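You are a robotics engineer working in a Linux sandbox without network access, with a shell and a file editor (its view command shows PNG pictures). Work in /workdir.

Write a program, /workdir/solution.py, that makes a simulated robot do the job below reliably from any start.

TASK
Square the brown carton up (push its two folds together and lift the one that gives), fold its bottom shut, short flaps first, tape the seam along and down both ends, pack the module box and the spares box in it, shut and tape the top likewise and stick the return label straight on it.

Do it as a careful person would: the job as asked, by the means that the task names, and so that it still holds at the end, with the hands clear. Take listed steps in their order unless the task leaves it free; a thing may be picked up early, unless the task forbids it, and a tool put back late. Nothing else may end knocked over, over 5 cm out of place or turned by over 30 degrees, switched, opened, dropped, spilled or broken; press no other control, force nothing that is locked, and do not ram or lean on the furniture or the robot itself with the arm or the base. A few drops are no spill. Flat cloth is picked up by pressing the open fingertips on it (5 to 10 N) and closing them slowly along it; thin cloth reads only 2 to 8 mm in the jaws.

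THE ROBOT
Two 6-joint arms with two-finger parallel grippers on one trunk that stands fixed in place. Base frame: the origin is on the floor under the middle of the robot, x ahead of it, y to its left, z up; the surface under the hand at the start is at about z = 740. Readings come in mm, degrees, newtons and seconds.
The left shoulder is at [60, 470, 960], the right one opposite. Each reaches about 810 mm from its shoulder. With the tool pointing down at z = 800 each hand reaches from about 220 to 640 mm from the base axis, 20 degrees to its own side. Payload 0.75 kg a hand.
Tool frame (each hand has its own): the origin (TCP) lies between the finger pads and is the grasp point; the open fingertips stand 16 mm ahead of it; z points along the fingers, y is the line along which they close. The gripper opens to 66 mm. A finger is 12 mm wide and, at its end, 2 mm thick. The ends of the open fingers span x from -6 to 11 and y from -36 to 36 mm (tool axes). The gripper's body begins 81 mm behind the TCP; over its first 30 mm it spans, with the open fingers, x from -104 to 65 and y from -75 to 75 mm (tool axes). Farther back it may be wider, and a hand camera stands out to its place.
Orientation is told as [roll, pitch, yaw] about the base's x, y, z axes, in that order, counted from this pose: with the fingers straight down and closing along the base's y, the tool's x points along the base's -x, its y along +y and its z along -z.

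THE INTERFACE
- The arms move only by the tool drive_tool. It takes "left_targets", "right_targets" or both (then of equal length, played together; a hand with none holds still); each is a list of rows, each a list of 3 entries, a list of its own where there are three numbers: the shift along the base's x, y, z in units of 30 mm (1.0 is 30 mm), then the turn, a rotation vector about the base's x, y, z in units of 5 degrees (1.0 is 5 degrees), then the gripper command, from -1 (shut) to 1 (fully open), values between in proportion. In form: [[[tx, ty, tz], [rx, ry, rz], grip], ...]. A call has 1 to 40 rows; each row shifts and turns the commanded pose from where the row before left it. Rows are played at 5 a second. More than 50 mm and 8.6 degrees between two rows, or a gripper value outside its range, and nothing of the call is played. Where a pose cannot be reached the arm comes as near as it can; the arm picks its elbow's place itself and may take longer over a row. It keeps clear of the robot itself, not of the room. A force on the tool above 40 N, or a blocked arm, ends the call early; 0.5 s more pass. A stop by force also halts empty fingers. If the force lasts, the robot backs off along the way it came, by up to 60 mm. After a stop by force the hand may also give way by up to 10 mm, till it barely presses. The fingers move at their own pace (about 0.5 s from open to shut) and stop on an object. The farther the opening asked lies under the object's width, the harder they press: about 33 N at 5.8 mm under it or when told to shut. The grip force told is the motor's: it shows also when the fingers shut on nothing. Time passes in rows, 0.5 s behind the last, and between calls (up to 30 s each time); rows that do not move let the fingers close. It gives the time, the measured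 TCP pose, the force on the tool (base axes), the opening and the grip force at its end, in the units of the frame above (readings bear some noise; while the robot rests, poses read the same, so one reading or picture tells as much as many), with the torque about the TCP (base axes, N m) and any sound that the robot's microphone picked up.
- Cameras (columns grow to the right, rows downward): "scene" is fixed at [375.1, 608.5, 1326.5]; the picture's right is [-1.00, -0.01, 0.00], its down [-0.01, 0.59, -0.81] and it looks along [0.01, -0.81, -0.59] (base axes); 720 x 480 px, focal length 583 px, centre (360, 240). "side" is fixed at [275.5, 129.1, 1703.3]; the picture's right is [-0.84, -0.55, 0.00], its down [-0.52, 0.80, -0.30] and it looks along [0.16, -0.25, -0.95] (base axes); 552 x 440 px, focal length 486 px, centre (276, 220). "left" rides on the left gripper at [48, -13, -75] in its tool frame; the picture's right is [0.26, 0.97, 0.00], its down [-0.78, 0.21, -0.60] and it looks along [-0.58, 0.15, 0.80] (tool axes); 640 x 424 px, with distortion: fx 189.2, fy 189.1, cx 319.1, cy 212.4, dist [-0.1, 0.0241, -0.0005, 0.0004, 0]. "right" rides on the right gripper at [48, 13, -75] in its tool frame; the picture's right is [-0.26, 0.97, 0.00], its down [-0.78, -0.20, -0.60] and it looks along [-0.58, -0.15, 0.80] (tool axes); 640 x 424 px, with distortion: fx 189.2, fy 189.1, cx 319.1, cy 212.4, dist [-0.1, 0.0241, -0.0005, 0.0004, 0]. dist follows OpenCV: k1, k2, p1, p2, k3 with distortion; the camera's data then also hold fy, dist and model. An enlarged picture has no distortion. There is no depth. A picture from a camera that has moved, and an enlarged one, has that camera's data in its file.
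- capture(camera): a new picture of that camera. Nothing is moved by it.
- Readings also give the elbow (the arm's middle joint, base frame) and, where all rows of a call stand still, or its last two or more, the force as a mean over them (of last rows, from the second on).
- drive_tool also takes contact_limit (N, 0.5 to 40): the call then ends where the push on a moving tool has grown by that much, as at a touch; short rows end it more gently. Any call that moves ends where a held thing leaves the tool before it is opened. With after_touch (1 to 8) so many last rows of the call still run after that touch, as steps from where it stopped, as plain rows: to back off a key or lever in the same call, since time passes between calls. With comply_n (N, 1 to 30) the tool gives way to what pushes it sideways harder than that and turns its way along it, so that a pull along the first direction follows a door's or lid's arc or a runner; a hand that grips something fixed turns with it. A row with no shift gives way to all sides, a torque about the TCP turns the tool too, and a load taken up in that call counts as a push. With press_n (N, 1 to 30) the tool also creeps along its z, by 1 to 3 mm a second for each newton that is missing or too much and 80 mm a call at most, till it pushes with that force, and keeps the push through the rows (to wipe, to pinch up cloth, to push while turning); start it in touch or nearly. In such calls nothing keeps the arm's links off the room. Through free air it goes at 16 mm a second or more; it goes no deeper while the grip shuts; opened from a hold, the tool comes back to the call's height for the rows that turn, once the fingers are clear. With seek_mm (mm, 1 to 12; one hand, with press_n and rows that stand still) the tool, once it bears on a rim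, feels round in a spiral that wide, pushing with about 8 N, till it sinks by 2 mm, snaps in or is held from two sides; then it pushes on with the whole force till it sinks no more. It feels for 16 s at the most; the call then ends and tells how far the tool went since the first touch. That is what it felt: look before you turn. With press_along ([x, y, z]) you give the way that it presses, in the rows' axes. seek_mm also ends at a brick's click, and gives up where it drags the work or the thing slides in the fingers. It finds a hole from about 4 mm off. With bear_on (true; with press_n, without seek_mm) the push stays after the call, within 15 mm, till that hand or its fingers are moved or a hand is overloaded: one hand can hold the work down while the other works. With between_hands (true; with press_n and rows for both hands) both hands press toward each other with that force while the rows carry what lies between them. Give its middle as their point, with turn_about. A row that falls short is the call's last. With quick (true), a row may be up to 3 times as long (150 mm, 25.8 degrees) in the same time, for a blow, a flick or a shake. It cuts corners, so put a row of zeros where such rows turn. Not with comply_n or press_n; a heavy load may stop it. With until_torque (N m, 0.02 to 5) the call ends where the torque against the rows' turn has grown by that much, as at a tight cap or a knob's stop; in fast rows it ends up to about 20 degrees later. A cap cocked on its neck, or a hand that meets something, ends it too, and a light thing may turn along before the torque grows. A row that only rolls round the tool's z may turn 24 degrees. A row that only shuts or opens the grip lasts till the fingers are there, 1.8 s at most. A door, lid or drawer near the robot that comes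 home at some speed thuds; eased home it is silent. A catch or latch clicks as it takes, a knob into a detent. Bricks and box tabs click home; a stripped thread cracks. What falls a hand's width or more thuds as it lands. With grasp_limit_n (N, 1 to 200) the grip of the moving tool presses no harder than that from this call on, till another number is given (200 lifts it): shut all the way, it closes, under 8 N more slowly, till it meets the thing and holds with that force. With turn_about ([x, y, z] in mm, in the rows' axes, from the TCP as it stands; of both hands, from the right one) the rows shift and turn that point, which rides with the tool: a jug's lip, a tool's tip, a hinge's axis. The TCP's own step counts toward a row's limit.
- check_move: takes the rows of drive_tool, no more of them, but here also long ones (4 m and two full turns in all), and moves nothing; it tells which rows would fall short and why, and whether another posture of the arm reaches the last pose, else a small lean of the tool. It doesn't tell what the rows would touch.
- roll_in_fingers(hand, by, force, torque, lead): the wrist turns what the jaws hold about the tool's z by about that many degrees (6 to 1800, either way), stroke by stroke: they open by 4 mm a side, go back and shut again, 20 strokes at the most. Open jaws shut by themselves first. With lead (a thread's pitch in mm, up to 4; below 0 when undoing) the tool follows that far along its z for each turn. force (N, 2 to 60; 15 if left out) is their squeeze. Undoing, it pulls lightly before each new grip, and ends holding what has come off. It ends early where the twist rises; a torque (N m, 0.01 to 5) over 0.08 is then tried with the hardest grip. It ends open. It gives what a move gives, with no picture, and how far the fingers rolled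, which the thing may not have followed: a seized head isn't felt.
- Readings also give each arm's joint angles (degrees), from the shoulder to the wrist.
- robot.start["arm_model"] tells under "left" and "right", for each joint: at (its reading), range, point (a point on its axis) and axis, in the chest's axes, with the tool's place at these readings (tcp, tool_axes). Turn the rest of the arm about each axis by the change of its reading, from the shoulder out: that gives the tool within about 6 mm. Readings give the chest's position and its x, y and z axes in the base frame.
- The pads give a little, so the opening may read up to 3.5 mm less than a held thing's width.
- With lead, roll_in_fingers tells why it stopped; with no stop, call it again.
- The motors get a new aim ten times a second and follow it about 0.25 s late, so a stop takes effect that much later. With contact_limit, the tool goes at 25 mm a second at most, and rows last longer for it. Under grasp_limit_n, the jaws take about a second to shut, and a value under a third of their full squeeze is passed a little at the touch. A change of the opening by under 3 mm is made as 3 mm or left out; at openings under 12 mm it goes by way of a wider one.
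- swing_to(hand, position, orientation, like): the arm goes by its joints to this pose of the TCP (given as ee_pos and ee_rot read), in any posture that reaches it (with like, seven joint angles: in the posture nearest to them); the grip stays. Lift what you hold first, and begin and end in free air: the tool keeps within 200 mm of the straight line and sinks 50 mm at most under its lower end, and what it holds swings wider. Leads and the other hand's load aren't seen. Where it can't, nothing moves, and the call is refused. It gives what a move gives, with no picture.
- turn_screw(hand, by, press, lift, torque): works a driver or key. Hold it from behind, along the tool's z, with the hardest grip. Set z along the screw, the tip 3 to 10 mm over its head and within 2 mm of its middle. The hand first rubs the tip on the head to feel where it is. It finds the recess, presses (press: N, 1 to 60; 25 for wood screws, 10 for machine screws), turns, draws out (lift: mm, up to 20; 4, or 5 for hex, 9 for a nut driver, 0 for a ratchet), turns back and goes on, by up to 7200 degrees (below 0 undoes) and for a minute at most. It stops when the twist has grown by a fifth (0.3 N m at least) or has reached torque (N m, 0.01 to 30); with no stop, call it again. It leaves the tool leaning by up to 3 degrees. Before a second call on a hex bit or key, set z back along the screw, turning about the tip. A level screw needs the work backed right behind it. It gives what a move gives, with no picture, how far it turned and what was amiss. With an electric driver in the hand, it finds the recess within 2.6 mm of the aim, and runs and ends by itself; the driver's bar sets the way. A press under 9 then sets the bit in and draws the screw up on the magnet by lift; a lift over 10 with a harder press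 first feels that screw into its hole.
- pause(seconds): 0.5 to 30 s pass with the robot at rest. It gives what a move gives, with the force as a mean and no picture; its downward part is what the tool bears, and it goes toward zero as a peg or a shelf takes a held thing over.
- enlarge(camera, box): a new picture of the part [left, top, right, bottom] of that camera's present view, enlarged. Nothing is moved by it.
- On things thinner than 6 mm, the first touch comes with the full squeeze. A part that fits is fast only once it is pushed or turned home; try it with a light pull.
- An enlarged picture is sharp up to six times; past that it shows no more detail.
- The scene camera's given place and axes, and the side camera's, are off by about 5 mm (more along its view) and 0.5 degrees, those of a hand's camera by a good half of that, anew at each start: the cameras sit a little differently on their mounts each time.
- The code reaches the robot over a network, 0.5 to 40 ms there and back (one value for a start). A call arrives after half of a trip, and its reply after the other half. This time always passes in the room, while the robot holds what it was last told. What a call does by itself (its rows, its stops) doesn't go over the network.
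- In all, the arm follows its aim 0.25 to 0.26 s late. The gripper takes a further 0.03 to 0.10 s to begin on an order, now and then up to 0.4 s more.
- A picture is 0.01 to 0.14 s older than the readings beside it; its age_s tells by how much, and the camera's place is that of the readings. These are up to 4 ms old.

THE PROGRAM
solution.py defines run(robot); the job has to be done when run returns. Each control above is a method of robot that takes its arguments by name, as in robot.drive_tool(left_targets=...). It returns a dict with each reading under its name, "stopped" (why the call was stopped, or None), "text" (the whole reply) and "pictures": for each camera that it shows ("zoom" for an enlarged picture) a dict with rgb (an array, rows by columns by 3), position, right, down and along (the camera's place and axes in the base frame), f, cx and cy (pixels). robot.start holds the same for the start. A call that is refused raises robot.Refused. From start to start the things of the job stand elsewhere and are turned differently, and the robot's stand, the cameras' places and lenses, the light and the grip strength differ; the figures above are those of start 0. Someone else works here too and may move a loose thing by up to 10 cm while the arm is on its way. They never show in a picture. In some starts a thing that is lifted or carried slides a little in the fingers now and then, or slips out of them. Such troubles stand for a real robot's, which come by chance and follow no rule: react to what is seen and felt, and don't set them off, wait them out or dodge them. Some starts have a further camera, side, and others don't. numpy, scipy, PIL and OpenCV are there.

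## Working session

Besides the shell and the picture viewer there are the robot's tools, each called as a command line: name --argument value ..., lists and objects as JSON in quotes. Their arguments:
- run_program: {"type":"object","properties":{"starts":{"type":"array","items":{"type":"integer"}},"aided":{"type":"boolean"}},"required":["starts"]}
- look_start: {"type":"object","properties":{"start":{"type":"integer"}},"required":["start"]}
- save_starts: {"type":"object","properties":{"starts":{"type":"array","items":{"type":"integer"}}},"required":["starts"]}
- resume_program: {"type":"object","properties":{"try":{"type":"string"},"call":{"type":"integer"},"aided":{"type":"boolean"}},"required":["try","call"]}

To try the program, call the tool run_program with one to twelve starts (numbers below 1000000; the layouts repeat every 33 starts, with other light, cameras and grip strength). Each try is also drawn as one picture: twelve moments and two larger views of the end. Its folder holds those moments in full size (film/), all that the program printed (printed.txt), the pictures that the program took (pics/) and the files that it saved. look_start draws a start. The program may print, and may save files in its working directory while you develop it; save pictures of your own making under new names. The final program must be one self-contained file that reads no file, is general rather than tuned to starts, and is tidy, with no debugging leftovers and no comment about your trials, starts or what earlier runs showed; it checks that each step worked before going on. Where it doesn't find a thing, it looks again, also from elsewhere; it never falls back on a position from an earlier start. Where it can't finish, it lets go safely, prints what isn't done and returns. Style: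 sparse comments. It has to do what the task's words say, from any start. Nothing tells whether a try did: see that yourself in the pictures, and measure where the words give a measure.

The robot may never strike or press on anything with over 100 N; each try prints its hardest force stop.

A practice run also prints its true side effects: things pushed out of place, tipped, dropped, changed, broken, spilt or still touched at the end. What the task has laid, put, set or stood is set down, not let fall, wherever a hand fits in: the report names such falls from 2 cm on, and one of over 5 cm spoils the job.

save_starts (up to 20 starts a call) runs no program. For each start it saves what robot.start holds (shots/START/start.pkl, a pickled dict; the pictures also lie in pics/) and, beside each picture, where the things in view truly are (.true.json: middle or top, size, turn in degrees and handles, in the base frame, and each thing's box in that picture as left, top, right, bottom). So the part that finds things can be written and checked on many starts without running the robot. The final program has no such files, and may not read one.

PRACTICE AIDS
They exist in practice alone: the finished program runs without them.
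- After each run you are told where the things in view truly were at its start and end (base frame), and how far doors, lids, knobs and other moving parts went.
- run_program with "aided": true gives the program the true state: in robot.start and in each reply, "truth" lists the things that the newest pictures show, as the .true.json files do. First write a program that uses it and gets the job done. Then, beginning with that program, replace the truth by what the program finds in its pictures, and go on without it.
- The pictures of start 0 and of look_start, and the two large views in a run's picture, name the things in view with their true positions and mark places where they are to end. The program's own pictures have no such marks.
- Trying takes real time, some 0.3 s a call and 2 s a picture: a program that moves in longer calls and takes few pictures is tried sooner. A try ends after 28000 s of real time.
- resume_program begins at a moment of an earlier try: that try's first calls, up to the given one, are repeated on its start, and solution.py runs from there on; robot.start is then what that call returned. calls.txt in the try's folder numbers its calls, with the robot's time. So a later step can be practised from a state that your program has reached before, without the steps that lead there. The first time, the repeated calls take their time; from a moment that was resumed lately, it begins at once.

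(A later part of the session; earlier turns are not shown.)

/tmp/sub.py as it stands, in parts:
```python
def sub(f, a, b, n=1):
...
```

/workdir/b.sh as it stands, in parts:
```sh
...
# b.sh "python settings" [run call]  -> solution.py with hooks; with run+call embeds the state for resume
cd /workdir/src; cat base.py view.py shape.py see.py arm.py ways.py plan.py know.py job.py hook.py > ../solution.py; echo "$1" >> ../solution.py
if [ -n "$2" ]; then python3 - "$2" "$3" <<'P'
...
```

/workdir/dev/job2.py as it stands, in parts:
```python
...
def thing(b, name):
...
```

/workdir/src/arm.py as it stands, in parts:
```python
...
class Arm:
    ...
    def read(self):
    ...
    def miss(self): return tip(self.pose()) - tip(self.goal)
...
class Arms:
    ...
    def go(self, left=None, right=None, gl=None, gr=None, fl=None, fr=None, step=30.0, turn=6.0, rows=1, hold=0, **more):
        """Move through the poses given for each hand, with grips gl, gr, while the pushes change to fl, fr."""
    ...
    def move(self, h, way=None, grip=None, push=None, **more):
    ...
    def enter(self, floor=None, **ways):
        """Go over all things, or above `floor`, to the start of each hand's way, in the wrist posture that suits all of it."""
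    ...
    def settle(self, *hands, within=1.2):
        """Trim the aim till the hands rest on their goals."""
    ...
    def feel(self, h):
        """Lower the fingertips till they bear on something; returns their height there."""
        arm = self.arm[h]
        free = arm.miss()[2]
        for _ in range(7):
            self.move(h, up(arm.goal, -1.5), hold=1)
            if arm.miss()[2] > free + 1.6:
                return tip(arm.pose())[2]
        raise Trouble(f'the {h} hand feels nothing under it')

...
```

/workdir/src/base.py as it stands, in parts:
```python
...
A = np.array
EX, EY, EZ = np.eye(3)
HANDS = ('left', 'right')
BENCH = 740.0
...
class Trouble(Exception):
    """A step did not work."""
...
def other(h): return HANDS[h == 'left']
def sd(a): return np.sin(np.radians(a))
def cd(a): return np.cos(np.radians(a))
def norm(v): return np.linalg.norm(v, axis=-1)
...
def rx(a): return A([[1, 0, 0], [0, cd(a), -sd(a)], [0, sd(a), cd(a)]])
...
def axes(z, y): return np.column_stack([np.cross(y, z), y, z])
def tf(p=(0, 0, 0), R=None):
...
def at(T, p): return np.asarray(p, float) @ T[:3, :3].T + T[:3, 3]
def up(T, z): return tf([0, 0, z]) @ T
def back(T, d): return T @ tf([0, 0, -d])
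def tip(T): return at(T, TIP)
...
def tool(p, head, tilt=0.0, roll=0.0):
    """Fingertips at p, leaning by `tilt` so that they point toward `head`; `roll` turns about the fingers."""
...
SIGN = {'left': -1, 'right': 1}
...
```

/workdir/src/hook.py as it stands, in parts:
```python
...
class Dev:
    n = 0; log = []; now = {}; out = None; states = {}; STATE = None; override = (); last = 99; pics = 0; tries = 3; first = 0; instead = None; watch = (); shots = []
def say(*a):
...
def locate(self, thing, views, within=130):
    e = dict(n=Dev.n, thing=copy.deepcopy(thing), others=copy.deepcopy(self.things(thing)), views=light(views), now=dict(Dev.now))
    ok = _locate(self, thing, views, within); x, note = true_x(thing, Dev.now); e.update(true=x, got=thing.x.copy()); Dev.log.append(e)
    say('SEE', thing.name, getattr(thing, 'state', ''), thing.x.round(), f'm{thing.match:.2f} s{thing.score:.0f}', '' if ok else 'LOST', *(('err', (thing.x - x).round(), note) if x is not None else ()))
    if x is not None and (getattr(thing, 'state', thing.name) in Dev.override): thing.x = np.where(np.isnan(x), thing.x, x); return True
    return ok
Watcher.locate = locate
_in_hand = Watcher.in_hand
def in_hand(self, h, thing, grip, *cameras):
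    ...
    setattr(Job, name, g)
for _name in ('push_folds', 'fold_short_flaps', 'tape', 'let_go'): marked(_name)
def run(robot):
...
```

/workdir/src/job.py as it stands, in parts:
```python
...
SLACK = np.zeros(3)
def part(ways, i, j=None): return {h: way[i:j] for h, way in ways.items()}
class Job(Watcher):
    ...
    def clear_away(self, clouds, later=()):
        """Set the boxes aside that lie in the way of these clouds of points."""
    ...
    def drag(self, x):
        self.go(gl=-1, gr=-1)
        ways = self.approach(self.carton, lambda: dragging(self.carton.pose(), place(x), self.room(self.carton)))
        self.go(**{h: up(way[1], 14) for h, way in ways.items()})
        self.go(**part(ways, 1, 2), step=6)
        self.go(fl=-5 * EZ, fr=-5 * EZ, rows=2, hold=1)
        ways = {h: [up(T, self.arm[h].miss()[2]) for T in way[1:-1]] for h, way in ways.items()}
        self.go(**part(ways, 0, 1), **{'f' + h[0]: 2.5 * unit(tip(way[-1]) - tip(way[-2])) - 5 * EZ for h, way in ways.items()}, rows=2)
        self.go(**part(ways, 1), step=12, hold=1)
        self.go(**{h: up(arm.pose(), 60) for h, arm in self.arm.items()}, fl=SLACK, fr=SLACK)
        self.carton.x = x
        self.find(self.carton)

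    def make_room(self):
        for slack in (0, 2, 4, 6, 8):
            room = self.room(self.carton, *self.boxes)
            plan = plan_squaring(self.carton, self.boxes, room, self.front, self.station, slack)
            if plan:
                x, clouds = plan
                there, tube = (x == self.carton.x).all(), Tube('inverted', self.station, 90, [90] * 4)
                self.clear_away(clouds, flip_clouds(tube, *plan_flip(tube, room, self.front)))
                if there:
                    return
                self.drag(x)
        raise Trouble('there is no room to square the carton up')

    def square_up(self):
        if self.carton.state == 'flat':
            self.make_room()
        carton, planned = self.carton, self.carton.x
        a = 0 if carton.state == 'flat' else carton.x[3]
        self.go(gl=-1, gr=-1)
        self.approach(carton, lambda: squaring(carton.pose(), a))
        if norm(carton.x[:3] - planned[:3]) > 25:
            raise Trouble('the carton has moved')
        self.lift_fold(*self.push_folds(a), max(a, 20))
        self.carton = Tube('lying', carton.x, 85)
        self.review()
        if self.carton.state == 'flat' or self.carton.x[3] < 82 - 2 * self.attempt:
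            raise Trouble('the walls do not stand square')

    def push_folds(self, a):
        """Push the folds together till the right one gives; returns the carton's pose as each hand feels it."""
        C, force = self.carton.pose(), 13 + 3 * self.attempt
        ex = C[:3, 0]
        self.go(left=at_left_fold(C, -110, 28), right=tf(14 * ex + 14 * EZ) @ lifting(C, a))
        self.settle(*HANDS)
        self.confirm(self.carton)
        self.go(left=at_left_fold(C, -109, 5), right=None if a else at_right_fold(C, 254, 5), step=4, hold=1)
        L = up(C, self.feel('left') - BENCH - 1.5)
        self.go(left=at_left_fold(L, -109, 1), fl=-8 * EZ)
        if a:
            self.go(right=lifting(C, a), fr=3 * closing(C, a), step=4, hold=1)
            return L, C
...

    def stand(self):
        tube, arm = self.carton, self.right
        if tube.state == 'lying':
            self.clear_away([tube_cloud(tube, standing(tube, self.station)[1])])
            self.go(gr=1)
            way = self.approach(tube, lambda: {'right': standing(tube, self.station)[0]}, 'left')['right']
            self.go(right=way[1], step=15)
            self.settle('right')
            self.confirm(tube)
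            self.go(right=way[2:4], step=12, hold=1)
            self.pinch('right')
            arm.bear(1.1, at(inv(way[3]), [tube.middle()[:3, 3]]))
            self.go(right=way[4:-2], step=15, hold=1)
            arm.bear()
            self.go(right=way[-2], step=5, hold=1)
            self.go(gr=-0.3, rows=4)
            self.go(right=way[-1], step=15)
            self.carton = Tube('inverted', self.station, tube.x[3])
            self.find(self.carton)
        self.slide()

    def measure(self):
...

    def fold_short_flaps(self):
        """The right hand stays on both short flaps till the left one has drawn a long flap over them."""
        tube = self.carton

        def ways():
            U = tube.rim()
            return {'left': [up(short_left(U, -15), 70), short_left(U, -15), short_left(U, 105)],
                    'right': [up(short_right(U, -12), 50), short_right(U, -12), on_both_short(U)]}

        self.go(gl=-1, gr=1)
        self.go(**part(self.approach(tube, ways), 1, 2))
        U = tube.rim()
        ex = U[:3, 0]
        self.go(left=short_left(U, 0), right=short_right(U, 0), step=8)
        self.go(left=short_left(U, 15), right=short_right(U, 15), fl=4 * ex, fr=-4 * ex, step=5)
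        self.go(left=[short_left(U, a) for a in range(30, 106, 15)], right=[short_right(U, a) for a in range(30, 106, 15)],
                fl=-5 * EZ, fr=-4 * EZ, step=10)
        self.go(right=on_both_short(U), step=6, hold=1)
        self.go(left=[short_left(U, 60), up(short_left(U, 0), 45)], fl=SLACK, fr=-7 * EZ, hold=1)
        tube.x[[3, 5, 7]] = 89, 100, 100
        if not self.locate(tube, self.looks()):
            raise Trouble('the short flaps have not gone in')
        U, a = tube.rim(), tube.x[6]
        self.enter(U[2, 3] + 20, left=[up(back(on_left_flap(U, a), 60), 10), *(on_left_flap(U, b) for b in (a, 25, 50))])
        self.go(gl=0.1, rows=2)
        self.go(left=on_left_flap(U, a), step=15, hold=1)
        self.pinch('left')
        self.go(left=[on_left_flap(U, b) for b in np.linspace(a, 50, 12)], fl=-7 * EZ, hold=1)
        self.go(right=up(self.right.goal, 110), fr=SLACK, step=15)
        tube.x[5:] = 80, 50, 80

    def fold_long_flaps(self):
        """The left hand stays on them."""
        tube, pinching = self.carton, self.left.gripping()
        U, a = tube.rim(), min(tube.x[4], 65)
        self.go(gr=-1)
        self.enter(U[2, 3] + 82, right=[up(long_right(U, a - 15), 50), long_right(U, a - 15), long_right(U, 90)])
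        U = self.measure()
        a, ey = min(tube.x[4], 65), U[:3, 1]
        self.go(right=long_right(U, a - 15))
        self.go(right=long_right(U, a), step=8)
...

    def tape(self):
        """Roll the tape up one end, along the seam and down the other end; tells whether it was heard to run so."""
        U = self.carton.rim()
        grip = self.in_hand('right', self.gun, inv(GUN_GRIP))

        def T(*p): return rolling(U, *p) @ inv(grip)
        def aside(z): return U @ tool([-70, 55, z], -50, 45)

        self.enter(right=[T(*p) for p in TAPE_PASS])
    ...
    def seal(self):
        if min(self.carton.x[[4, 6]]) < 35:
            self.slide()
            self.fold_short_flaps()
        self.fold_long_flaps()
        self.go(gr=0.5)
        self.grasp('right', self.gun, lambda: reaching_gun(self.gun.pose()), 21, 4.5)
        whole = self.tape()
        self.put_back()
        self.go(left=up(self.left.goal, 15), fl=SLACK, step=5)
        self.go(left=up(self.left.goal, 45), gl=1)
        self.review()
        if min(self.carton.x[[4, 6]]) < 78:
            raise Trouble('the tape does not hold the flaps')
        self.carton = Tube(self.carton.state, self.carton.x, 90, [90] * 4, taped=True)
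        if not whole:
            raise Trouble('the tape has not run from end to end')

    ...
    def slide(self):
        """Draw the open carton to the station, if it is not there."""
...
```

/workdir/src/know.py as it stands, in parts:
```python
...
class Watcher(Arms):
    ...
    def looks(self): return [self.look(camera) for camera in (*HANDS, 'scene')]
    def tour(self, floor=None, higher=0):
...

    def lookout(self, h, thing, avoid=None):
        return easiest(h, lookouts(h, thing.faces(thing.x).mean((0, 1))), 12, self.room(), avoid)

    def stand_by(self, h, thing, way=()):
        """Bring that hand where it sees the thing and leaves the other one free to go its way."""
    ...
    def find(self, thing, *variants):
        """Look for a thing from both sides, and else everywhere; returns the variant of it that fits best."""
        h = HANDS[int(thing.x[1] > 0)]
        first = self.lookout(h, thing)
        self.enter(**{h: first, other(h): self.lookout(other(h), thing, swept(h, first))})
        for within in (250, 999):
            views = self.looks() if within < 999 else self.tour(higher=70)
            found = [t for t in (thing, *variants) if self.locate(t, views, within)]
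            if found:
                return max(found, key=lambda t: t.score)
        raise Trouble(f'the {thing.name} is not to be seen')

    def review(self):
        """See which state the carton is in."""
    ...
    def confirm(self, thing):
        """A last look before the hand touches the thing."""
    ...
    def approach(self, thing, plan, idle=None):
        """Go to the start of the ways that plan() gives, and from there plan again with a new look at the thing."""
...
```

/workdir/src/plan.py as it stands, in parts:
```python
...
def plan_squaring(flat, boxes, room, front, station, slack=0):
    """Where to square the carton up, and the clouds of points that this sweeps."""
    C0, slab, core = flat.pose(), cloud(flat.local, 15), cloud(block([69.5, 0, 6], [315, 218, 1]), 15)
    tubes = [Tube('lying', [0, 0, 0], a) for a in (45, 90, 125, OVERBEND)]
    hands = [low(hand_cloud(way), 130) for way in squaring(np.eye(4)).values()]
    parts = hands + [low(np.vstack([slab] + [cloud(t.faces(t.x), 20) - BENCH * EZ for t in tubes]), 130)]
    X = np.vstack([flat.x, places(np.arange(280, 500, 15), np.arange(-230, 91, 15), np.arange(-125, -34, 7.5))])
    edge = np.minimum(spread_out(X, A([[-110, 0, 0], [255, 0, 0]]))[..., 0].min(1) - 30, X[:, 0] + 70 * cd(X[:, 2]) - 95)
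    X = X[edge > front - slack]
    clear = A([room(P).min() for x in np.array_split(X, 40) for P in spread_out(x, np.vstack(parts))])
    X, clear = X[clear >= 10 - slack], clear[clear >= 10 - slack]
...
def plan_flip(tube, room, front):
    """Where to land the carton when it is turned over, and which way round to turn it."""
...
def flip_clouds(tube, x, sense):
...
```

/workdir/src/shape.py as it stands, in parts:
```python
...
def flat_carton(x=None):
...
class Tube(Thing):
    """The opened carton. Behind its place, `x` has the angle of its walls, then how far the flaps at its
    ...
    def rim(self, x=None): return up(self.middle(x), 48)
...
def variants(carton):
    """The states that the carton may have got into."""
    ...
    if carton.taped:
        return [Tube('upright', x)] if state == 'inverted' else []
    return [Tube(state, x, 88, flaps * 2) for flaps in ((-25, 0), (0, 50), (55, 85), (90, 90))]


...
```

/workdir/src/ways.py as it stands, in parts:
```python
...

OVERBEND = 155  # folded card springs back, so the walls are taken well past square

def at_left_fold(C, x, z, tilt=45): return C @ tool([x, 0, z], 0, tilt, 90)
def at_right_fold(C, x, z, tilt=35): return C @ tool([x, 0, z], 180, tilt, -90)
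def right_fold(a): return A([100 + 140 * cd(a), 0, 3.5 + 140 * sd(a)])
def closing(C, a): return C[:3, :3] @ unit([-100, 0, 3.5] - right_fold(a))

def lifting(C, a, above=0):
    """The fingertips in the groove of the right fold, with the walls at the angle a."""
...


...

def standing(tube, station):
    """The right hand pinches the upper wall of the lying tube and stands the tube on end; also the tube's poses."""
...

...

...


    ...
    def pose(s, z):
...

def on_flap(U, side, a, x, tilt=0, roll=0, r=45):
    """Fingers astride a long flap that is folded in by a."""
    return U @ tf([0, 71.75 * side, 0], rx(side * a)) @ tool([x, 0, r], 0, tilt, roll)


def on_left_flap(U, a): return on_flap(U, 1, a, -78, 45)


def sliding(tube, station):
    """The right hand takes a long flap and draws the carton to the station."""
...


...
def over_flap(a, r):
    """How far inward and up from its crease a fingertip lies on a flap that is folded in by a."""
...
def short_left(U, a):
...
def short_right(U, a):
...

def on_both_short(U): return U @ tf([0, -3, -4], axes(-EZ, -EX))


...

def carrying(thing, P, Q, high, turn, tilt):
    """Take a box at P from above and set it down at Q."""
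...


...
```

View /tmp/o.png

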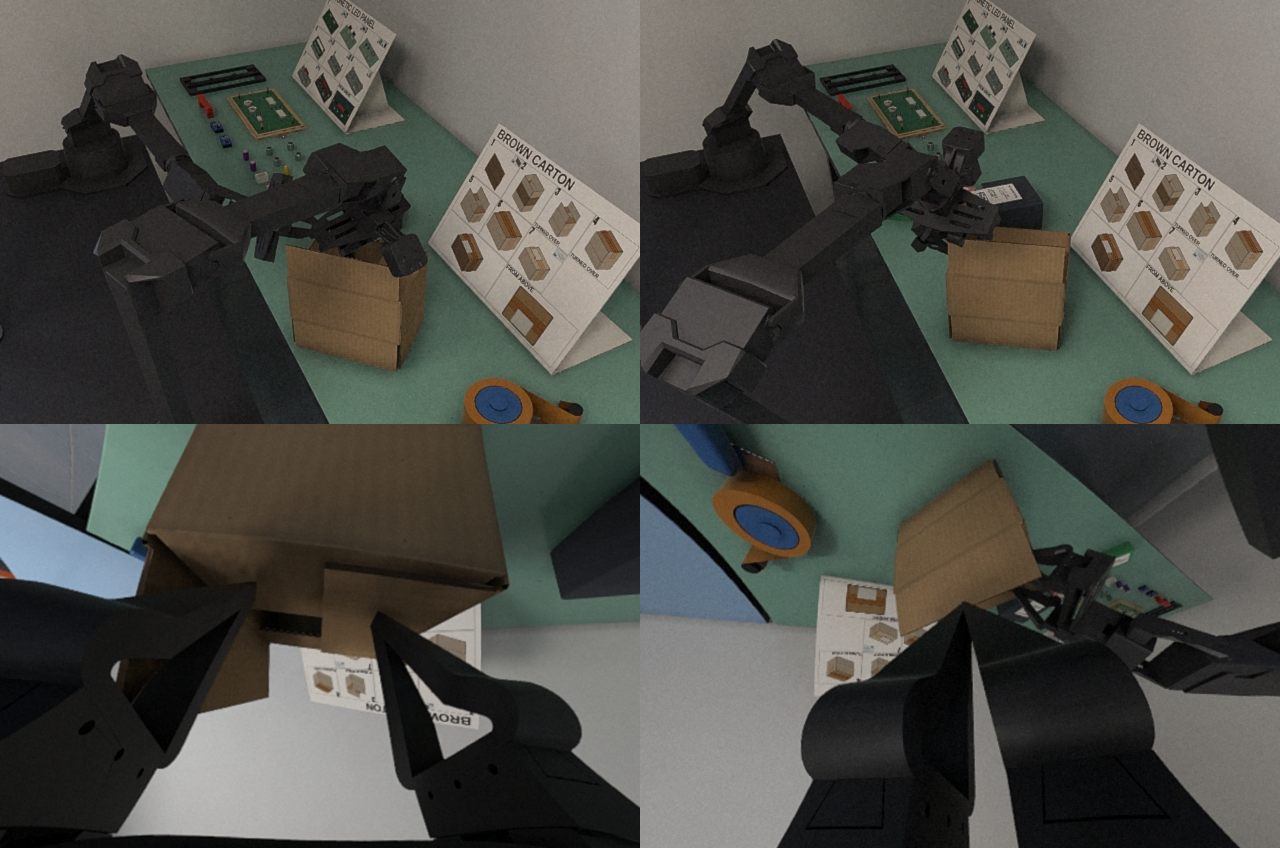

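```bash
cd /workdir; grep "^\[95\]" runs/097_start3/log.txt | head -1 | cut -c150-; cp src/job.py dev/job6.py; cd src; PYTHONPATH=/tmp python3 - <<'E'
from sub import sub
import re
s = open('job.py').read()
def between(a, b, new):
    global s
    i, j = s.index(a), s.index(b); s = s[:i] + new + s[j:]
between('    def make_room(self):', '    def stand(self):', '''    def make_room(self):
        for slack in (0, 2, 4, 6, 8):
            room, flat = self.room(self.carton, *self.boxes), flat_carton(self.carton.x[:3])
            plan = plan_squaring(flat, self.boxes, room, self.front, self.station, slack)
            if plan:
                x, clouds = plan
                tube = Tube('inverted', self.station, 90, [90] * 4)
                self.clear_away(clouds, flip_clouds(tube, *plan_flip(tube, room, self.front)))
                if (x == flat.x).all():
                    return
                self.drag(x)
        raise Trouble('there is no room to square the carton up')

    def wall_angle(self): return 1.5 if self.carton.state == 'flat' else self.carton.x[3]

    def square_up(self):
        if self.wall_angle() > 83 - self.attempt:
            return
        self.make_room()
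        carton, planned, a = self.carton, self.carton.x, self.wall_angle()
        self.go(gl=-1, gr=-1)
        self.approach(carton, lambda: squaring(carton.pose()))
        if norm(carton.x[:3] - planned[:3]) > 25:
            raise Trouble('the carton has moved')
        L, R = self.touch_folds(a)
        self.lift_fold(L, R, self.push_folds(R, a))
        self.carton = Tube('lying', carton.x, 85)
        self.review()
        if self.wall_angle() <= 82 - self.attempt:
            raise Trouble('the walls do not stand square')

    def touch_folds(self, a):
        """Set a fingertip against each fold; returns the carton's pose as each hand feels it."""
        C = self.carton.pose()
        self.go(left=at_left_fold(C, -110, 28), right=at_right_fold(C, 254, 22))
        self.settle(*HANDS)
        self.confirm(self.carton)
        self.go(left=at_left_fold(C, -109, 5), right=at_right_fold(C, 254, 5), step=4, hold=1)
        L = up(C, self.feel('left') - BENCH - 1.5)
        self.go(left=at_left_fold(L, -109, 1), fl=-8 * EZ)
        R = up(C, self.feel('right') - BENCH - 1.5) @ tf([-8, 0, 0])
        self.go(right=[tf(d * C[:3, 0]) @ lifting(R, a) for d in (16, 11)], step=4 + a / 4, hold=1)
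        self.settle('right', within=0.8)
        self.go(right=lifting(R, a), step=4, hold=1)
        return L, R

    def push_folds(self, R, a):
        """Raise the right fold a little and push till it gives; returns the angle of the walls then."""
        def span(): return norm(tip(self.left.pose()) - tip(self.right.pose()))

        ex, b = R[:3, 0], min(a + 22, 90)
        self.go(fl=7 * ex - 8 * EZ, fr=10 * closing(R, a), rows=6, hold=1)
        before = span()
        self.go(right=arc(R, a, b), fr=10 * closing(R, b), step=5, hold=1)
        for force in range(14, 39, 4):
            if span() < before - 5:
                return b
            self.go(fl=0.75 * force * ex - 8 * EZ, fr=force * closing(R, b), rows=3, hold=1)
        raise Trouble('the folds do not give')

    def lift_fold(self, L, R, a):
        """From the upright on, the left hand is in the way, and the right one holds the carton by pressing down."""
        ex, b = R[:3, 0], min(a + 15, 92)
        self.go(right=arc(R, a, b), fr=11 * closing(R, b), fl=7 * ex - 8 * EZ, step=8)
        self.go(right=arc(R, b, 95), fr=9 * closing(R, 95), fl=6 * ex - 8 * EZ, step=10, hold=1)
        self.go(fr=-6 * ex - 18 * EZ, rows=3, hold=1)
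        self.go(left=squaring(L)['left'][3:], fl=SLACK)
        self.go(right=arc(R, 95, OVERBEND), fr=-16 * EZ, step=8, hold=2)
        for force in (20, 24, 28):
            if tip(self.right.pose())[2] > at(R, right_fold(OVERBEND))[2] + 4:
                self.go(fr=-force * EZ, rows=2, hold=2)
        self.go(right=arc(R, OVERBEND, 115), fr=SLACK, step=10)
        self.go(right=arc(up(R, 2), 115, 70), step=12)
        self.go(right=[tf(30 * ex + z * EZ) @ self.right.goal for z in (30, 80)])

''')
between('    def fold_short_flaps(self):', '    def tape(self):', '''    def fold_short_flaps(self):
        """The right hand stays on both of them."""
        tube = self.carton

        def ways():
            U = tube.rim()
            return {'left': [up(short_left(U, -15), 70), short_left(U, -15), short_left(U, 105)],
                    'right': [up(short_right(U, -12), 50), short_right(U, -12), on_both_short(U)]}

        self.go(gl=-1, gr=1)
        way = self.approach(tube, ways)
        self.confirm(tube)
        self.go(**part(way, 1, 2))
        U = tube.rim()
        ex = U[:3, 0]
        self.go(left=short_left(U, 0), right=short_right(U, 0), step=8)
        self.go(left=short_left(U, 15), right=short_right(U, 15), fl=4 * ex, fr=-4 * ex, step=5)
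        self.go(left=[short_left(U, a) for a in range(30, 106, 15)], right=[short_right(U, a) for a in range(30, 106, 15)],
                fl=-5 * EZ, fr=-4 * EZ, step=10)
        self.go(right=on_both_short(U), step=6, hold=1)
        self.go(left=[short_left(U, 60), up(short_left(U, -15), 45)], fl=SLACK, fr=-10 * EZ, hold=1)
        tube.x[[3, 5, 7]] = 89, 100, 100
        if not self.locate(tube, self.looks()):
            raise Trouble('the short flaps have not gone in')

    def fold_long_flap(self, h):
        """Fold it most of the way, against the other hand, which presses on the carton."""
        tube, side, press = self.carton, -SIGN[h], self.arm[other(h)].push
        def angle(): return min(tube.x[5 + side], 60)
        def way(*angles): return [long_flap(tube.rim(), side, a) for a in angles]

        self.move(h, grip=-1)
        self.enter(tube.rim()[2, 3] + 82, **{h: [back(*way(angle() - 15), 65), *way(angle() - 15, 90)]})
        inward, a = -side * self.measure()[:3, 1], angle()
        self.move(h, way(a - 15))
        self.move(h, way(a), step=8)
        if a < 25:
            self.go(**{h: way(*np.linspace(a + 8, 35, 4)), 'f' + h[0]: 4 * inward, 'f' + other(h)[0]: press - 3 * inward}, step=6)
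        self.go(**{h: way(*np.linspace(max(a, 35), 72, 5)[1:]), 'f' + h[0]: 2 * inward - 6 * EZ, 'f' + other(h)[0]: press}, step=8)
        tube.x[5 + side] = 90
        return way(81, 90)

    def fold_long_flaps(self):
        """The left hand stays on both of them."""
        tube, holding = self.carton, self.right.push.any()
        for h in HANDS if holding or tube.x[6] > tube.x[4] - 10 else HANDS[::-1]:
            rest = self.fold_long_flap(h)
            if holding and h == 'left':
                self.go(right=up(self.right.goal, 110), fr=SLACK, step=15)
            self.move(h, rest, push=-14 * EZ, step=6, hold=1)
        U = tube.rim()
        self.go(left=up(self.left.goal, 7), fl=SLACK, step=4)
        self.go(left=up(on_both_long(U), 7), gl=1, step=8, hold=1)
        self.go(left=on_both_long(U), fl=-14 * EZ, step=3, hold=1)
        self.go(right=up(self.right.goal, 100), fr=SLACK)
        tube.x[3:] = 90
        self.stand_by('right', tube)
        self.carton = self.likeliest(self.looks(), [tube, *variants(tube)]) or tube
        if min(self.carton.x[[4, 6]]) < 75 or self.left.miss()[2] > 10:
            raise Trouble('a long flap stands open')

''')
s = s.replace('''        if min(self.carton.x[[4, 6]]) < 35:
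            self.slide()
            self.fold_short_flaps()
''', '''        if max(self.carton.x[[4, 6]]) < 75:
            self.slide()
        if max(self.carton.x[[4, 6]]) < 30:
            self.fold_short_flaps()
''')
s = s.replace('''        self.carton.x = x
        self.find(self.carton)
''', '''        self.carton = flat_carton(x)
        self.review()
''')
open('job.py', 'w').write(s)
s = open('ways.py').read()
s = s.replace("OVERBEND = 155  # folded card springs back, so the walls are taken well past square", "OVERBEND = 135  # folded card springs back, so the walls are taken well past square")
between('def lifting(', 'def standing(', '''def lifting(C, a):
    """The fingertips in the groove of the right fold, with the walls at the angle a."""
    x, _, z = right_fold(a) + 2 * A([cd(a / 2), 0, sd(a / 2)])
    return at_right_fold(C, x, z, np.interp(a, [0, 40, 80, 120], [35, 50, 50, 35]))


def arc(C, a0, a1): return [lifting(C, a) for a in np.linspace(a0, a1, int(abs(a1 - a0) / 5) + 2)[1:]]


def squaring(C):
    left = (-120, 90), (-110, 0), (-100, 0), (-115, 8), (-125, 40, 40), (-210, 190, 30)
    return {'left': [at_left_fold(C, *p) for p in left],
            'right': [at_right_fold(C, 262, 90), at_right_fold(C, 250, 0), *(lifting(C, a) for a in (0, 40, 80, 120, OVERBEND))]}


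''')
between('def on_left_flap', 'def sliding(', '')
between('def on_both_short', 'def carrying(', '''def on_both_short(U): return U @ tf([0, -10, -4], axes(-EZ, -EX))
def on_both_long(U): return U @ tool([-55, 0, 5], 0, 40)


def long_flap(U, side, a):
    i, z = over_flap(a, np.interp(a, [30, 90], [58, 42]))
    y = side * (71.75 + np.interp(a, [-30, 0, 30], [18, 7, 2]) - i)
    return U @ (tool([-60, y, z], -30, 45) if side > 0 else tool([10, y, z], 150, 25, 180))


''')
s = s.replace('''on_flap(U, side, a, x, tilt=0, roll=0, r=45):
    """Fingers astride a long flap that is folded in by a."""
    return U @ tf([0, 71.75 * side, 0], rx(side * a)) @ tool([x, 0, r], 0, tilt, roll)
''', '''on_flap(U, side, a, x, tilt=0, roll=0, r=45):
    """Fingers astride a long flap that is folded in by a."""
    return U @ tf([0, 71.75 * side, 0], rx(side * a)) @ tool([x, 0, r], 0, tilt, roll)
''')
open('ways.py', 'w').write(s)
sub('plan.py', "for a in (45, 90, 125, OVERBEND)", "for a in (45, 90, 115, OVERBEND)")
sub('shape.py', "for flaps in ((-25, 0), (0, 50), (55, 85), (90, 90))]", "for flaps in ((-25, 0), (0, 50), (55, 85), (90, 90))] + [\n        Tube(state, x, 88, (a, 85, 70 - a, 85)) for a in (10, 60)]")
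sub('know.py', '''            views = self.looks() if within < 999 else self.tour(higher=70)
            found = [t for t in (thing, *variants) if self.locate(t, views, within)]
            if found:
                return max(found, key=lambda t: t.score)
''', '''            found = self.likeliest(self.looks() if within < 999 else self.tour(higher=70), [thing, *variants], within)
            if found:
                return found
''')
sub('know.py', '''    def lookout(self''', '''    def likeliest(self, views, variants, within=130):
        """The variant of a thing that fits best, if any does; the first is the one expected."""
        found = [t for t in variants if self.locate(t, views, within)]
        return max(found, key=lambda t: t.score * (1.1 if t is variants[0] else 1), default=None)

    def lookout(self''')
sub('arm.py', '''        for _ in range(7):
            self.move(h, up(arm.goal, -1.5), hold=1)''', '''        for _ in range(12 if free < 10 else 0):
            self.move(h, up(arm.goal, -1.5), hold=1)''')
sub('arm.py', "raise Trouble(f'the {h} hand feels nothing under it')", "raise Trouble(f'the {h} hand does not find the bench')")
sub('hook.py', "('push_folds', 'fold_short_flaps', 'tape', 'let_go')", "('touch_folds', 'fold_short_flaps', 'tape', 'let_go')")
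sub('hook.py', '''    say('SEE', thing.name''', '''    if ok or not Dev.quiet: say('SEE', thing.name''')
sub('hook.py', "watch = (); shots = []", "watch = (); shots = []; quiet = False")
sub('hook.py', "_in_hand = Watcher.in_hand", '''_likeliest = Watcher.likeliest
def likeliest(self, views, variants, within=130):
    if len(variants) == 1: return _likeliest(self, views, variants, within)
    global say
    keep, said = say, []
    say = lambda *a: said.append(a)
    try: t = _likeliest(self, views, variants, within)
    finally: say = keep
    say(*said[variants.index(t) if t else 0], 'of', [int(v.score) for v in variants]); return t
Watcher.likeliest = likeliest
_in_hand = Watcher.in_hand''')
E
cd ..; cat dev/dry2.py | head -50; ./b.sh "Dev.tries = 2; Dev.watch=('lift_fold','fold_long_flap','fold_long_flaps'); Dev.last=3"
```

```text
r as the arm can: row 11 (row 11: the arm would meet the robot's body; short by 4.0 mm and 0.0 degrees) out of reach, approached as far as the arm can: row 11 (row 11: the arm would meet the robot's body; short by 4.0 mm and 0.0 degrees) right_ee_pos: [333.3, -282
# dry run of the steps from a saved state: reach, limits and plain errors only
exec(open('/workdir/dev/st.py').read())
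Arms.call = lambda self, name, **k: (setattr(Dev, 'n', Dev.n + 1), name == 'swing_to' and print('  hop', k['hand'], A(k['position']).round()), dict(stopped=None, text='', heard='rip'))[2]
Arms.listen = lambda self: 'rip'
Arms.look = lambda self, h: None
Arm.joints = lambda self: self.q - self.offset
Arms.feel = lambda self, h: BENCH + 1.5
def width(self):
    names = [f.name for f in traceback.extract_stack()]
    if self.grip > -1: return 33 * (1 + self.grip)
    return 49 if 'carry' in names else 21 if 'grasp' in names or 'put_back' in names else 2.5
Arm.width = width
def loc(self, t, views, within=0): t.match, t.score = 1, 100; return True
Watcher.locate = loc
Watcher.in_hand = lambda self, h, t, g, *c: g
say = lambda *a: None; keep = lambda j: None
def dry(j, first=1, last=99):
    j.label, j.held, j.hold, j.attempt, j.heard = return_label(), None, None, 0, ''
    if not isinstance(j.carton, Tube): j.carton.state = 'flat'
    Dev.n = 0
    for i, (what, step) in list(enumerate(j.steps()))[first:last + 1]:
        try: step()
        except Trouble as why: print('  TROUBLE', i, why, ' '.join(f'{f.name}:{f.lineno}' for f in traceback.extract_tb(why.__traceback__)[1:])); return
    print('  ok', Dev.n)
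if __name__ == '__main__':
    for r in sys.argv[1:]:
        print(r); t0 = time.time()
        if r.isdigit():
            j = state('096_start0', 26); X, _, j.front, j.unknown = pickle.load(open(f'/tmp/cal{r}.pkl', 'rb')); j.unknown[:, GRID[0, :, 1] < -500] = 0
            for th, x in zip(j.things(), X): th.x = x
            j.station = A([np.clip(j.front + 170, 380, 430), -178, -46])
        else: j = state(r, sorted(pickle.loads(s)[0] for s in pickle.load(open(rundir(r) + '/log.pkl', 'rb'))[1].values())[1])
        dry(j)
```

```bash
cd /workdir; sed -i 's/^Watcher.locate = loc$/Watcher.locate = loc; Watcher.likeliest = _likeliest/' dev/dry2.py; python3 dev/dry2.py 097_start0 097_start1 097_start2 097_start3 5 11 2>&1 | grep -v "  hop"
```

```text
097_start0
  ok 343
097_start1
  ok 341
097_start2
  ok 324
097_start3
  ok 339
5
  ok 361
11
  ok 324
```

run_program --starts '[0,1,2,3]' --aided true

```text
start 0: the program ran to its end; ended at 513 s after 354 calls; force stops 0; side effects: none; picture: runs/099_start0/film.png
truly, at the start (base frame, mm): brown carton middle [447.0, -181.0, 742.0], turned -125.0 degrees; module box middle [360.0, -5.0, 755.0], turned -3.0 degrees; brown carton inside top [413.0, -157.0, 813.0], turned -125.0 degrees; spares box middle [361.0, 160.0, 756.0], turned 100.0 degrees; return label middle [484.0, 142.0, 815.0], turned -106.0 degrees; label feeder middle [516.0, 133.0, 777.0], turned -106.0 degrees; brown carton back bottom flap middle [298.0, -247.0, 751.0], turned to 0.0 degrees (shut 90.0, open 0.0); brown carton left bottom flap middle [399.0, -110.0, 748.0], turned to 0.0 degrees (shut 90.0, open 0.0); brown carton front bottom flap middle [379.0, -133.0, 742.0], turned to 0.0 degrees (shut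 90.0, open 0.0); brown carton back wall middle [366.0, -295.0, 751.0], turned to 178.0 degrees (shut 90.0, open 0.0); brown carton left wall middle [464.0, -156.0, 748.0], turned to 2.0 degrees (shut 90.0, open 0.0); brown carton back top flap middle [435.0, -344.0, 751.0], turned to 0.0 degrees (shut 90.0, open 0.0); brown carton left top flap middle [530.0, -203.0, 748.0], turned to 0.0 degrees (shut 90.0, open 0.0); brown carton front top flap middle [515.0, -229.0, 742.0], turned to 0.0 degrees (shut 90.0, open 0.0); power socket middle [375.0, 310.0, 749.0], turned 3.0 degrees; guide pin middle [440.0, 310.0, 753.0], turned -87.0 degrees
truly, at the end (base frame, mm): brown carton middle [386.0, -227.0, 859.0], turned 1.0 degrees; module box middle [273.0, 258.0, 755.0], turned -90.0 degrees; brown carton inside top [385.0, -155.0, 901.0], turned 1.0 degrees; spares box middle [361.0, 160.0, 756.0], turned 100.0 degrees; return label middle [484.0, 142.0, 815.0], turned -106.0 degrees; brown carton back bottom flap middle [390.0, -84.0, 943.0], turned to 1.2 degrees (shut 90.0, open 0.0); brown carton front bottom flap middle [386.0, -226.0, 943.0], turned to 1.4 degrees (shut 90.0, open 0.0); brown carton back wall middle [390.0, -83.0, 859.0], turned to 92.2 degrees (shut 90.0, open 0.0); brown carton right bottom flap middle [457.0, -153.0, 918.0], turned to 66.1 degrees (shut 90.0, open 0.0); brown carton left bottom flap middle [318.0, -156.0, 919.0], turned to 63.4 degrees (shut 90.0, open 0.0); brown carton right wall middle [490.0, -154.0, 859.0], turned to 87.8 degrees (shut 90.0, open 0.0); brown carton back top flap middle [390.0, -83.0, 775.0], turned to 0.2 degrees (shut 90.0, open 0.0); brown carton left wall middle [286.0, -156.0, 859.0], turned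 to 87.8 degrees (shut 90.0, open 0.0); brown carton front top flap middle [386.0, -226.0, 775.0], turned to 0.7 degrees (shut 90.0, open 0.0); brown carton right top flap middle [490.0, -154.0, 779.0], turned to -0.0 degrees (shut 90.0, open 0.0); brown carton left top flap middle [286.0, -156.0, 779.0], turned to -0.0 degrees (shut 90.0, open 0.0)
truly, parts that move: brown carton back bottom flap turns from 90 (shut) to 0 (open) degrees: 0 at the start, -0.6 to 11.2 on the way, 1.2 at the end; brown carton left bottom flap turns from 90 (shut) to 0 (open) degrees: 0 at the start, 0 to 113.9 on the way, 63.4 at the end; brown carton front bottom flap turns from 90 (shut) to 0 (open) degrees: 0 at the start, -0.1 to 6.7 on the way, 1.4 at the end; brown carton back wall turns from 90 (shut) to 0 (open) degrees: 178 at the start, 45 to 178 on the way, 92.2 at the end; brown carton left wall turns from 90 (shut) to 0 (open) degrees: 2 at the start, 2 to 135 on the way, 87.8 at the end; brown carton back top flap turns from 90 (shut) to 0 (open) degrees: 0 at the start, -0.7 to 5.8 on the way, 0.2 at the end; brown carton left top flap turns from 90 (shut) to 0 (open) degrees: 0 at the start, 0 to 0 on the way, -0 at the end; brown carton front top flap turns from 90 (shut) to 0 (open) degrees: 0 at the start, -0.1 to 2.3 on the way, 0.7 at the end
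[128] 1 the walls do not stand square
[267] 3 the left arm does not reach that far
[349] 3 the left arm does not reach that far
Not done 3

start 1: the program ran to its end; ended at 440 s after 288 calls; force stops 1, the hardest at 40 N; side effects: none; picture: runs/099_start1/film.png
truly, at the start (base frame, mm): brown carton middle [426.0, -99.0, 742.0], turned -57.0 degrees; module box middle [409.0, 139.0, 755.0], turned -25.0 degrees; brown carton inside top [390.0, -122.0, 813.0], turned -57.0 degrees; spares box middle [367.0, 277.0, 756.0], turned 149.0 degrees; return label middle [566.0, 150.0, 815.0], turned -96.0 degrees; brown carton left bottom flap middle [342.0, -118.0, 748.0], turned to 0.0 degrees (shut 90.0, open 0.0); brown carton front bottom flap middle [356.0, -145.0, 742.0], turned to 0.0 degrees (shut 90.0, open 0.0); brown carton left top flap middle [476.0, -30.0, 748.0], turned to 0.0 degrees (shut 90.0, open 0.0); brown carton left wall middle [409.0, -74.0, 748.0], turned to 2.0 degrees (shut 90.0, open 0.0); label feeder middle [598.0, 147.0, 777.0], turned -96.0 degrees; brown carton front top flap middle [496.0, -53.0, 742.0], turned to 0.0 degrees (shut 90.0, open 0.0); brown carton back bottom flap middle [432.0, -262.0, 751.0], turned to 0.0 degrees (shut 90.0, open 0.0); brown carton back wall middle [503.0, -216.0, 751.0], turned to 178.0 degrees (shut 90.0, open 0.0); brown carton right bottom flap middle [452.0, -285.0, 744.0], turned to -0.0 degrees (shut 90.0, open 0.0); power socket middle [425.0, 410.0, 749.0], turned 3.0 degrees; brown carton right wall middle [519.0, -241.0, 744.0], turned to 2.0 degrees (shut 90.0, open 0.0)
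truly, at the end (base frame, mm): brown carton middle [407.0, -228.0, 859.0], turned 1.0 degrees; module box middle [503.0, 267.0, 755.0], turned 45.0 degrees; brown carton inside top [406.0, -156.0, 901.0], turned 1.0 degrees; spares box middle [367.0, 277.0, 756.0], turned 149.0 degrees; return label middle [566.0, 150.0, 815.0], turned -96.0 degrees; brown carton back bottom flap middle [407.0, -87.0, 943.0], turned to 4.0 degrees (shut 90.0, open 0.0); brown carton front bottom flap middle [407.0, -227.0, 943.0], turned to 1.4 degrees (shut 90.0, open 0.0); brown carton back wall middle [407.0, -84.0, 859.0], turned to 91.3 degrees (shut 90.0, open 0.0); brown carton right bottom flap middle [476.0, -154.0, 918.0], turned to 65.5 degrees (shut 90.0, open 0.0); brown carton left bottom flap middle [337.0, -158.0, 920.0], turned to 61.3 degrees (shut 90.0, open 0.0); brown carton right wall middle [509.0, -154.0, 859.0], turned to 88.7 degrees (shut 90.0, open 0.0); brown carton back top flap middle [407.0, -88.0, 775.0], turned to 5.4 degrees (shut 90.0, open 0.0); brown carton left wall middle [305.0, -158.0, 859.0], turned to 88.7 degrees (shut 90.0, open 0.0); brown carton front top flap middle [407.0, -227.0, 775.0], turned to 1.0 degrees (shut 90.0, open 0.0); brown carton right top flap middle [508.0, -154.0, 779.0], turned to 0.9 degrees (shut 90.0, open 0.0); brown carton left top flap middle [305.0, -158.0, 779.0], turned to -1.1 degrees (shut 90.0, open 0.0)
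truly, parts that move: brown carton left bottom flap turns from 90 (shut) to 0 (open) degrees: 0 at the start, 0 to 111.4 on the way, 61.3 at the end; brown carton front bottom flap turns from 90 (shut) to 0 (open) degrees: 0 at the start, 0 to 6.3 on the way, 1.4 at the end; brown carton left top flap turns from 90 (shut) to 0 (open) degrees: 0 at the start, -1.2 to 0 on the way, -1.1 at the end; brown carton left wall turns from 90 (shut) to 0 (open) degrees: 2 at the start, 2 to 135 on the way, 88.7 at the end; brown carton front top flap turns from 90 (shut) to 0 (open) degrees: 0 at the start, -6.9 to 2.3 on the way, 1 at the end; brown carton back bottom flap turns from 90 (shut) to 0 (open) degrees: 0 at the start, 0 to 15 on the way, 4 at the end; brown carton back wall turns from 90 (shut) to 0 (open) degrees: 178 at the start, 45 to 178 on the way, 91.3 at the end; brown carton right bottom flap turns from 90 (shut) to 0 (open) degrees: -0 at the start, -0 to 111.5 on the way, 65.5 at the end
[201] 3 stopped in row 5 (right hand): the force on the tool passed its limit at 40 N (the readings are from after the
[283] 3 the left arm does not reach that far
Not done 3

start 2: the program ran to its end; ended at 442 s after 291 calls; force stops 0; side effects: none; picture: runs/099_start2/film.png
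truly, at the start (base frame, mm): brown carton middle [378.0, -168.0, 742.0], turned -40.0 degrees; module box middle [423.0, 44.0, 755.0], turned 16.0 degrees; brown carton inside top [351.0, -201.0, 813.0], turned -40.0 degrees; spares box middle [375.0, 216.0, 756.0], turned -129.0 degrees; return label middle [575.0, 125.0, 815.0], turned -97.0 degrees; brown carton left wall middle [355.0, -149.0, 748.0], turned to 2.0 degrees (shut 90.0, open 0.0); brown carton left bottom flap middle [303.0, -211.0, 748.0], turned to 0.0 degrees (shut 90.0, open 0.0); brown carton front bottom flap middle [324.0, -233.0, 742.0], turned to 0.0 degrees (shut 90.0, open 0.0); brown carton left top flap middle [406.0, -88.0, 748.0], turned to 0.0 degrees (shut 90.0, open 0.0); brown carton front top flap middle [431.0, -104.0, 742.0], turned to 0.0 degrees (shut 90.0, open 0.0); brown carton back wall middle [485.0, -258.0, 751.0], turned to 178.0 degrees (shut 90.0, open 0.0); label feeder middle [608.0, 121.0, 777.0], turned -97.0 degrees; brown carton back bottom flap middle [432.0, -322.0, 751.0], turned to 0.0 degrees (shut 90.0, open 0.0); brown carton back top flap middle [539.0, -193.0, 751.0], turned to 0.0 degrees (shut 90.0, open 0.0); power socket middle [375.0, 360.0, 749.0], turned 3.0 degrees; guide pin middle [440.0, 360.0, 753.0], turned -87.0 degrees
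truly, at the end (base frame, mm): brown carton middle [390.0, -225.0, 859.0], turned -5.0 degrees; module box middle [277.0, 106.0, 755.0], turned 90.0 degrees; brown carton inside top [397.0, -153.0, 901.0], turned -5.0 degrees; spares box middle [375.0, 216.0, 756.0], turned -129.0 degrees; return label middle [575.0, 125.0, 815.0], turned -97.0 degrees; brown carton back bottom flap middle [404.0, -85.0, 943.0], turned to 5.8 degrees (shut 90.0, open 0.0); brown carton front bottom flap middle [390.0, -224.0, 943.0], turned to 1.4 degrees (shut 90.0, open 0.0); brown carton back wall middle [404.0, -82.0, 859.0], turned to 90.5 degrees (shut 90.0, open 0.0); brown carton right bottom flap middle [466.0, -159.0, 918.0], turned to 65.4 degrees (shut 90.0, open 0.0); brown carton left bottom flap middle [327.0, -147.0, 921.0], turned to 60.4 degrees (shut 90.0, open 0.0); brown carton left wall middle [296.0, -144.0, 859.0], turned to 89.5 degrees (shut 90.0, open 0.0); brown carton right wall middle [499.0, -162.0, 859.0], turned to 89.5 degrees (shut 90.0, open 0.0); brown carton back top flap middle [404.0, -82.0, 775.0], turned to 1.1 degrees (shut 90.0, open 0.0); brown carton front top flap middle [390.0, -225.0, 775.0], turned to 0.1 degrees (shut 90.0, open 0.0); brown carton left top flap middle [296.0, -144.0, 779.0], turned to 0.0 degrees (shut 90.0, open 0.0); blue tape gun middle [497.0, -484.0, 769.0], turned 22.0 degrees
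truly, parts that move: brown carton left wall turns from 90 (shut) to 0 (open) degrees: 2 at the start, 2 to 135 on the way, 89.5 at the end; brown carton left bottom flap turns from 90 (shut) to 0 (open) degrees: 0 at the start, 0 to 108.4 on the way, 60.4 at the end; brown carton front bottom flap turns from 90 (shut) to 0 (open) degrees: 0 at the start, 0 to 6.3 on the way, 1.4 at the end; brown carton left top flap turns from 90 (shut) to 0 (open) degrees: 0 at the start, 0 to 0 on the way, 0 at the end; brown carton front top flap turns from 90 (shut) to 0 (open) degrees: 0 at the start, -1.3 to 2.7 on the way, 0.1 at the end; brown carton back wall turns from 90 (shut) to 0 (open) degrees: 178 at the start, 45 to 178 on the way, 90.5 at the end; brown carton back bottom flap turns from 90 (shut) to 0 (open) degrees: 0 at the start, 0 to 21.7 on the way, 5.8 at the end; brown carton back top flap turns from 90 (shut) to 0 (open) degrees: 0 at the start, -0.5 to 7.7 on the way, 1.1 at the end
[204] 3 the left arm does not reach that far
[286] 3 the left arm does not reach that far
Not done 3

start 3: the program ran to its end; ended at 552 s after 322 calls; force stops 0; side effects: none; picture: runs/099_start3/film.png
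truly, at the start (base frame, mm): brown carton middle [384.0, -143.0, 742.0], turned -80.0 degrees; module box middle [240.0, 130.0, 755.0], turned -74.0 degrees; brown carton inside top [342.0, -151.0, 813.0], turned -80.0 degrees; spares box middle [359.0, 167.0, 756.0], turned -24.0 degrees; return label middle [470.0, 93.0, 815.0], turned -104.0 degrees; label feeder middle [502.0, 85.0, 777.0], turned -104.0 degrees; brown carton left bottom flap middle [300.0, -128.0, 748.0], turned to 0.0 degrees (shut 90.0, open 0.0); brown carton front bottom flap middle [301.0, -158.0, 742.0], turned to 0.0 degrees (shut 90.0, open 0.0); brown carton left wall middle [378.0, -114.0, 748.0], turned to 2.0 degrees (shut 90.0, open 0.0); brown carton left top flap middle [457.0, -100.0, 748.0], turned to 0.0 degrees (shut 90.0, open 0.0); brown carton back bottom flap middle [326.0, -296.0, 751.0], turned to 0.0 degrees (shut 90.0, open 0.0); brown carton back wall middle [409.0, -281.0, 751.0], turned to 178.0 degrees (shut 90.0, open 0.0); brown carton front top flap middle [466.0, -128.0, 742.0], turned to 0.0 degrees (shut 90.0, open 0.0); brown carton back top flap middle [491.0, -266.0, 751.0], turned to 0.0 degrees (shut 90.0, open 0.0); power socket middle [325.0, 360.0, 749.0], turned 3.0 degrees; guide pin middle [390.0, 360.0, 753.0], turned -87.0 degrees
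truly, at the end (base frame, mm): brown carton middle [357.0, -225.0, 859.0], turned 9.0 degrees; module box middle [245.0, 268.0, 755.0], turned -90.0 degrees; brown carton inside top [346.0, -154.0, 901.0], turned 9.0 degrees; spares box middle [359.0, 167.0, 756.0], turned -24.0 degrees; return label middle [470.0, 93.0, 815.0], turned -104.0 degrees; brown carton back bottom flap middle [339.0, -84.0, 943.0], turned to 3.0 degrees (shut 90.0, open 0.0); brown carton front bottom flap middle [357.0, -224.0, 943.0], turned to 1.2 degrees (shut 90.0, open 0.0); brown carton back wall middle [339.0, -82.0, 859.0], turned to 91.8 degrees (shut 90.0, open 0.0); brown carton right bottom flap middle [416.0, -142.0, 918.0], turned to 65.0 degrees (shut 90.0, open 0.0); brown carton left bottom flap middle [278.0, -165.0, 920.0], turned to 62.5 degrees (shut 90.0, open 0.0); brown carton right wall middle [448.0, -138.0, 859.0], turned to 88.2 degrees (shut 90.0, open 0.0); brown carton back top flap middle [339.0, -82.0, 775.0], turned to -0.7 degrees (shut 90.0, open 0.0); brown carton left wall middle [247.0, -169.0, 859.0], turned to 88.2 degrees (shut 90.0, open 0.0); brown carton front top flap middle [357.0, -225.0, 775.0], turned to 0.2 degrees (shut 90.0, open 0.0); brown carton left top flap middle [247.0, -169.0, 779.0], turned to -0.0 degrees (shut 90.0, open 0.0); label feeder middle [502.0, 85.0, 777.0], turned -104.0 degrees
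truly, parts that move: brown carton left bottom flap turns from 90 (shut) to 0 (open) degrees: 0 at the start, 0 to 112.5 on the way, 62.5 at the end; brown carton front bottom flap turns from 90 (shut) to 0 (open) degrees: 0 at the start, 0 to 6.5 on the way, 1.2 at the end; brown carton left wall turns from 90 (shut) to 0 (open) degrees: 2 at the start, 2 to 135 on the way, 88.2 at the end; brown carton left top flap turns from 90 (shut) to 0 (open) degrees: 0 at the start, 0 to 0 on the way, -0 at the end; brown carton back bottom flap turns from 90 (shut) to 0 (open) degrees: 0 at the start, 0 to 15.5 on the way, 3 at the end; brown carton back wall turns from 90 (shut) to 0 (open) degrees: 178 at the start, 45 to 178 on the way, 91.8 at the end; brown carton front top flap turns from 90 (shut) to 0 (open) degrees: 0 at the start, -1.2 to 2.3 on the way, 0.2 at the end; brown carton back top flap turns from 90 (shut) to 0 (open) degrees: 0 at the start, -0.7 to 5.9 on the way, -0.7 at the end
[68] 1 an arm fell short of its goal
[207] 3 the left arm does not reach that far
[317] 3 the left arm does not reach that far
Not done 3
```

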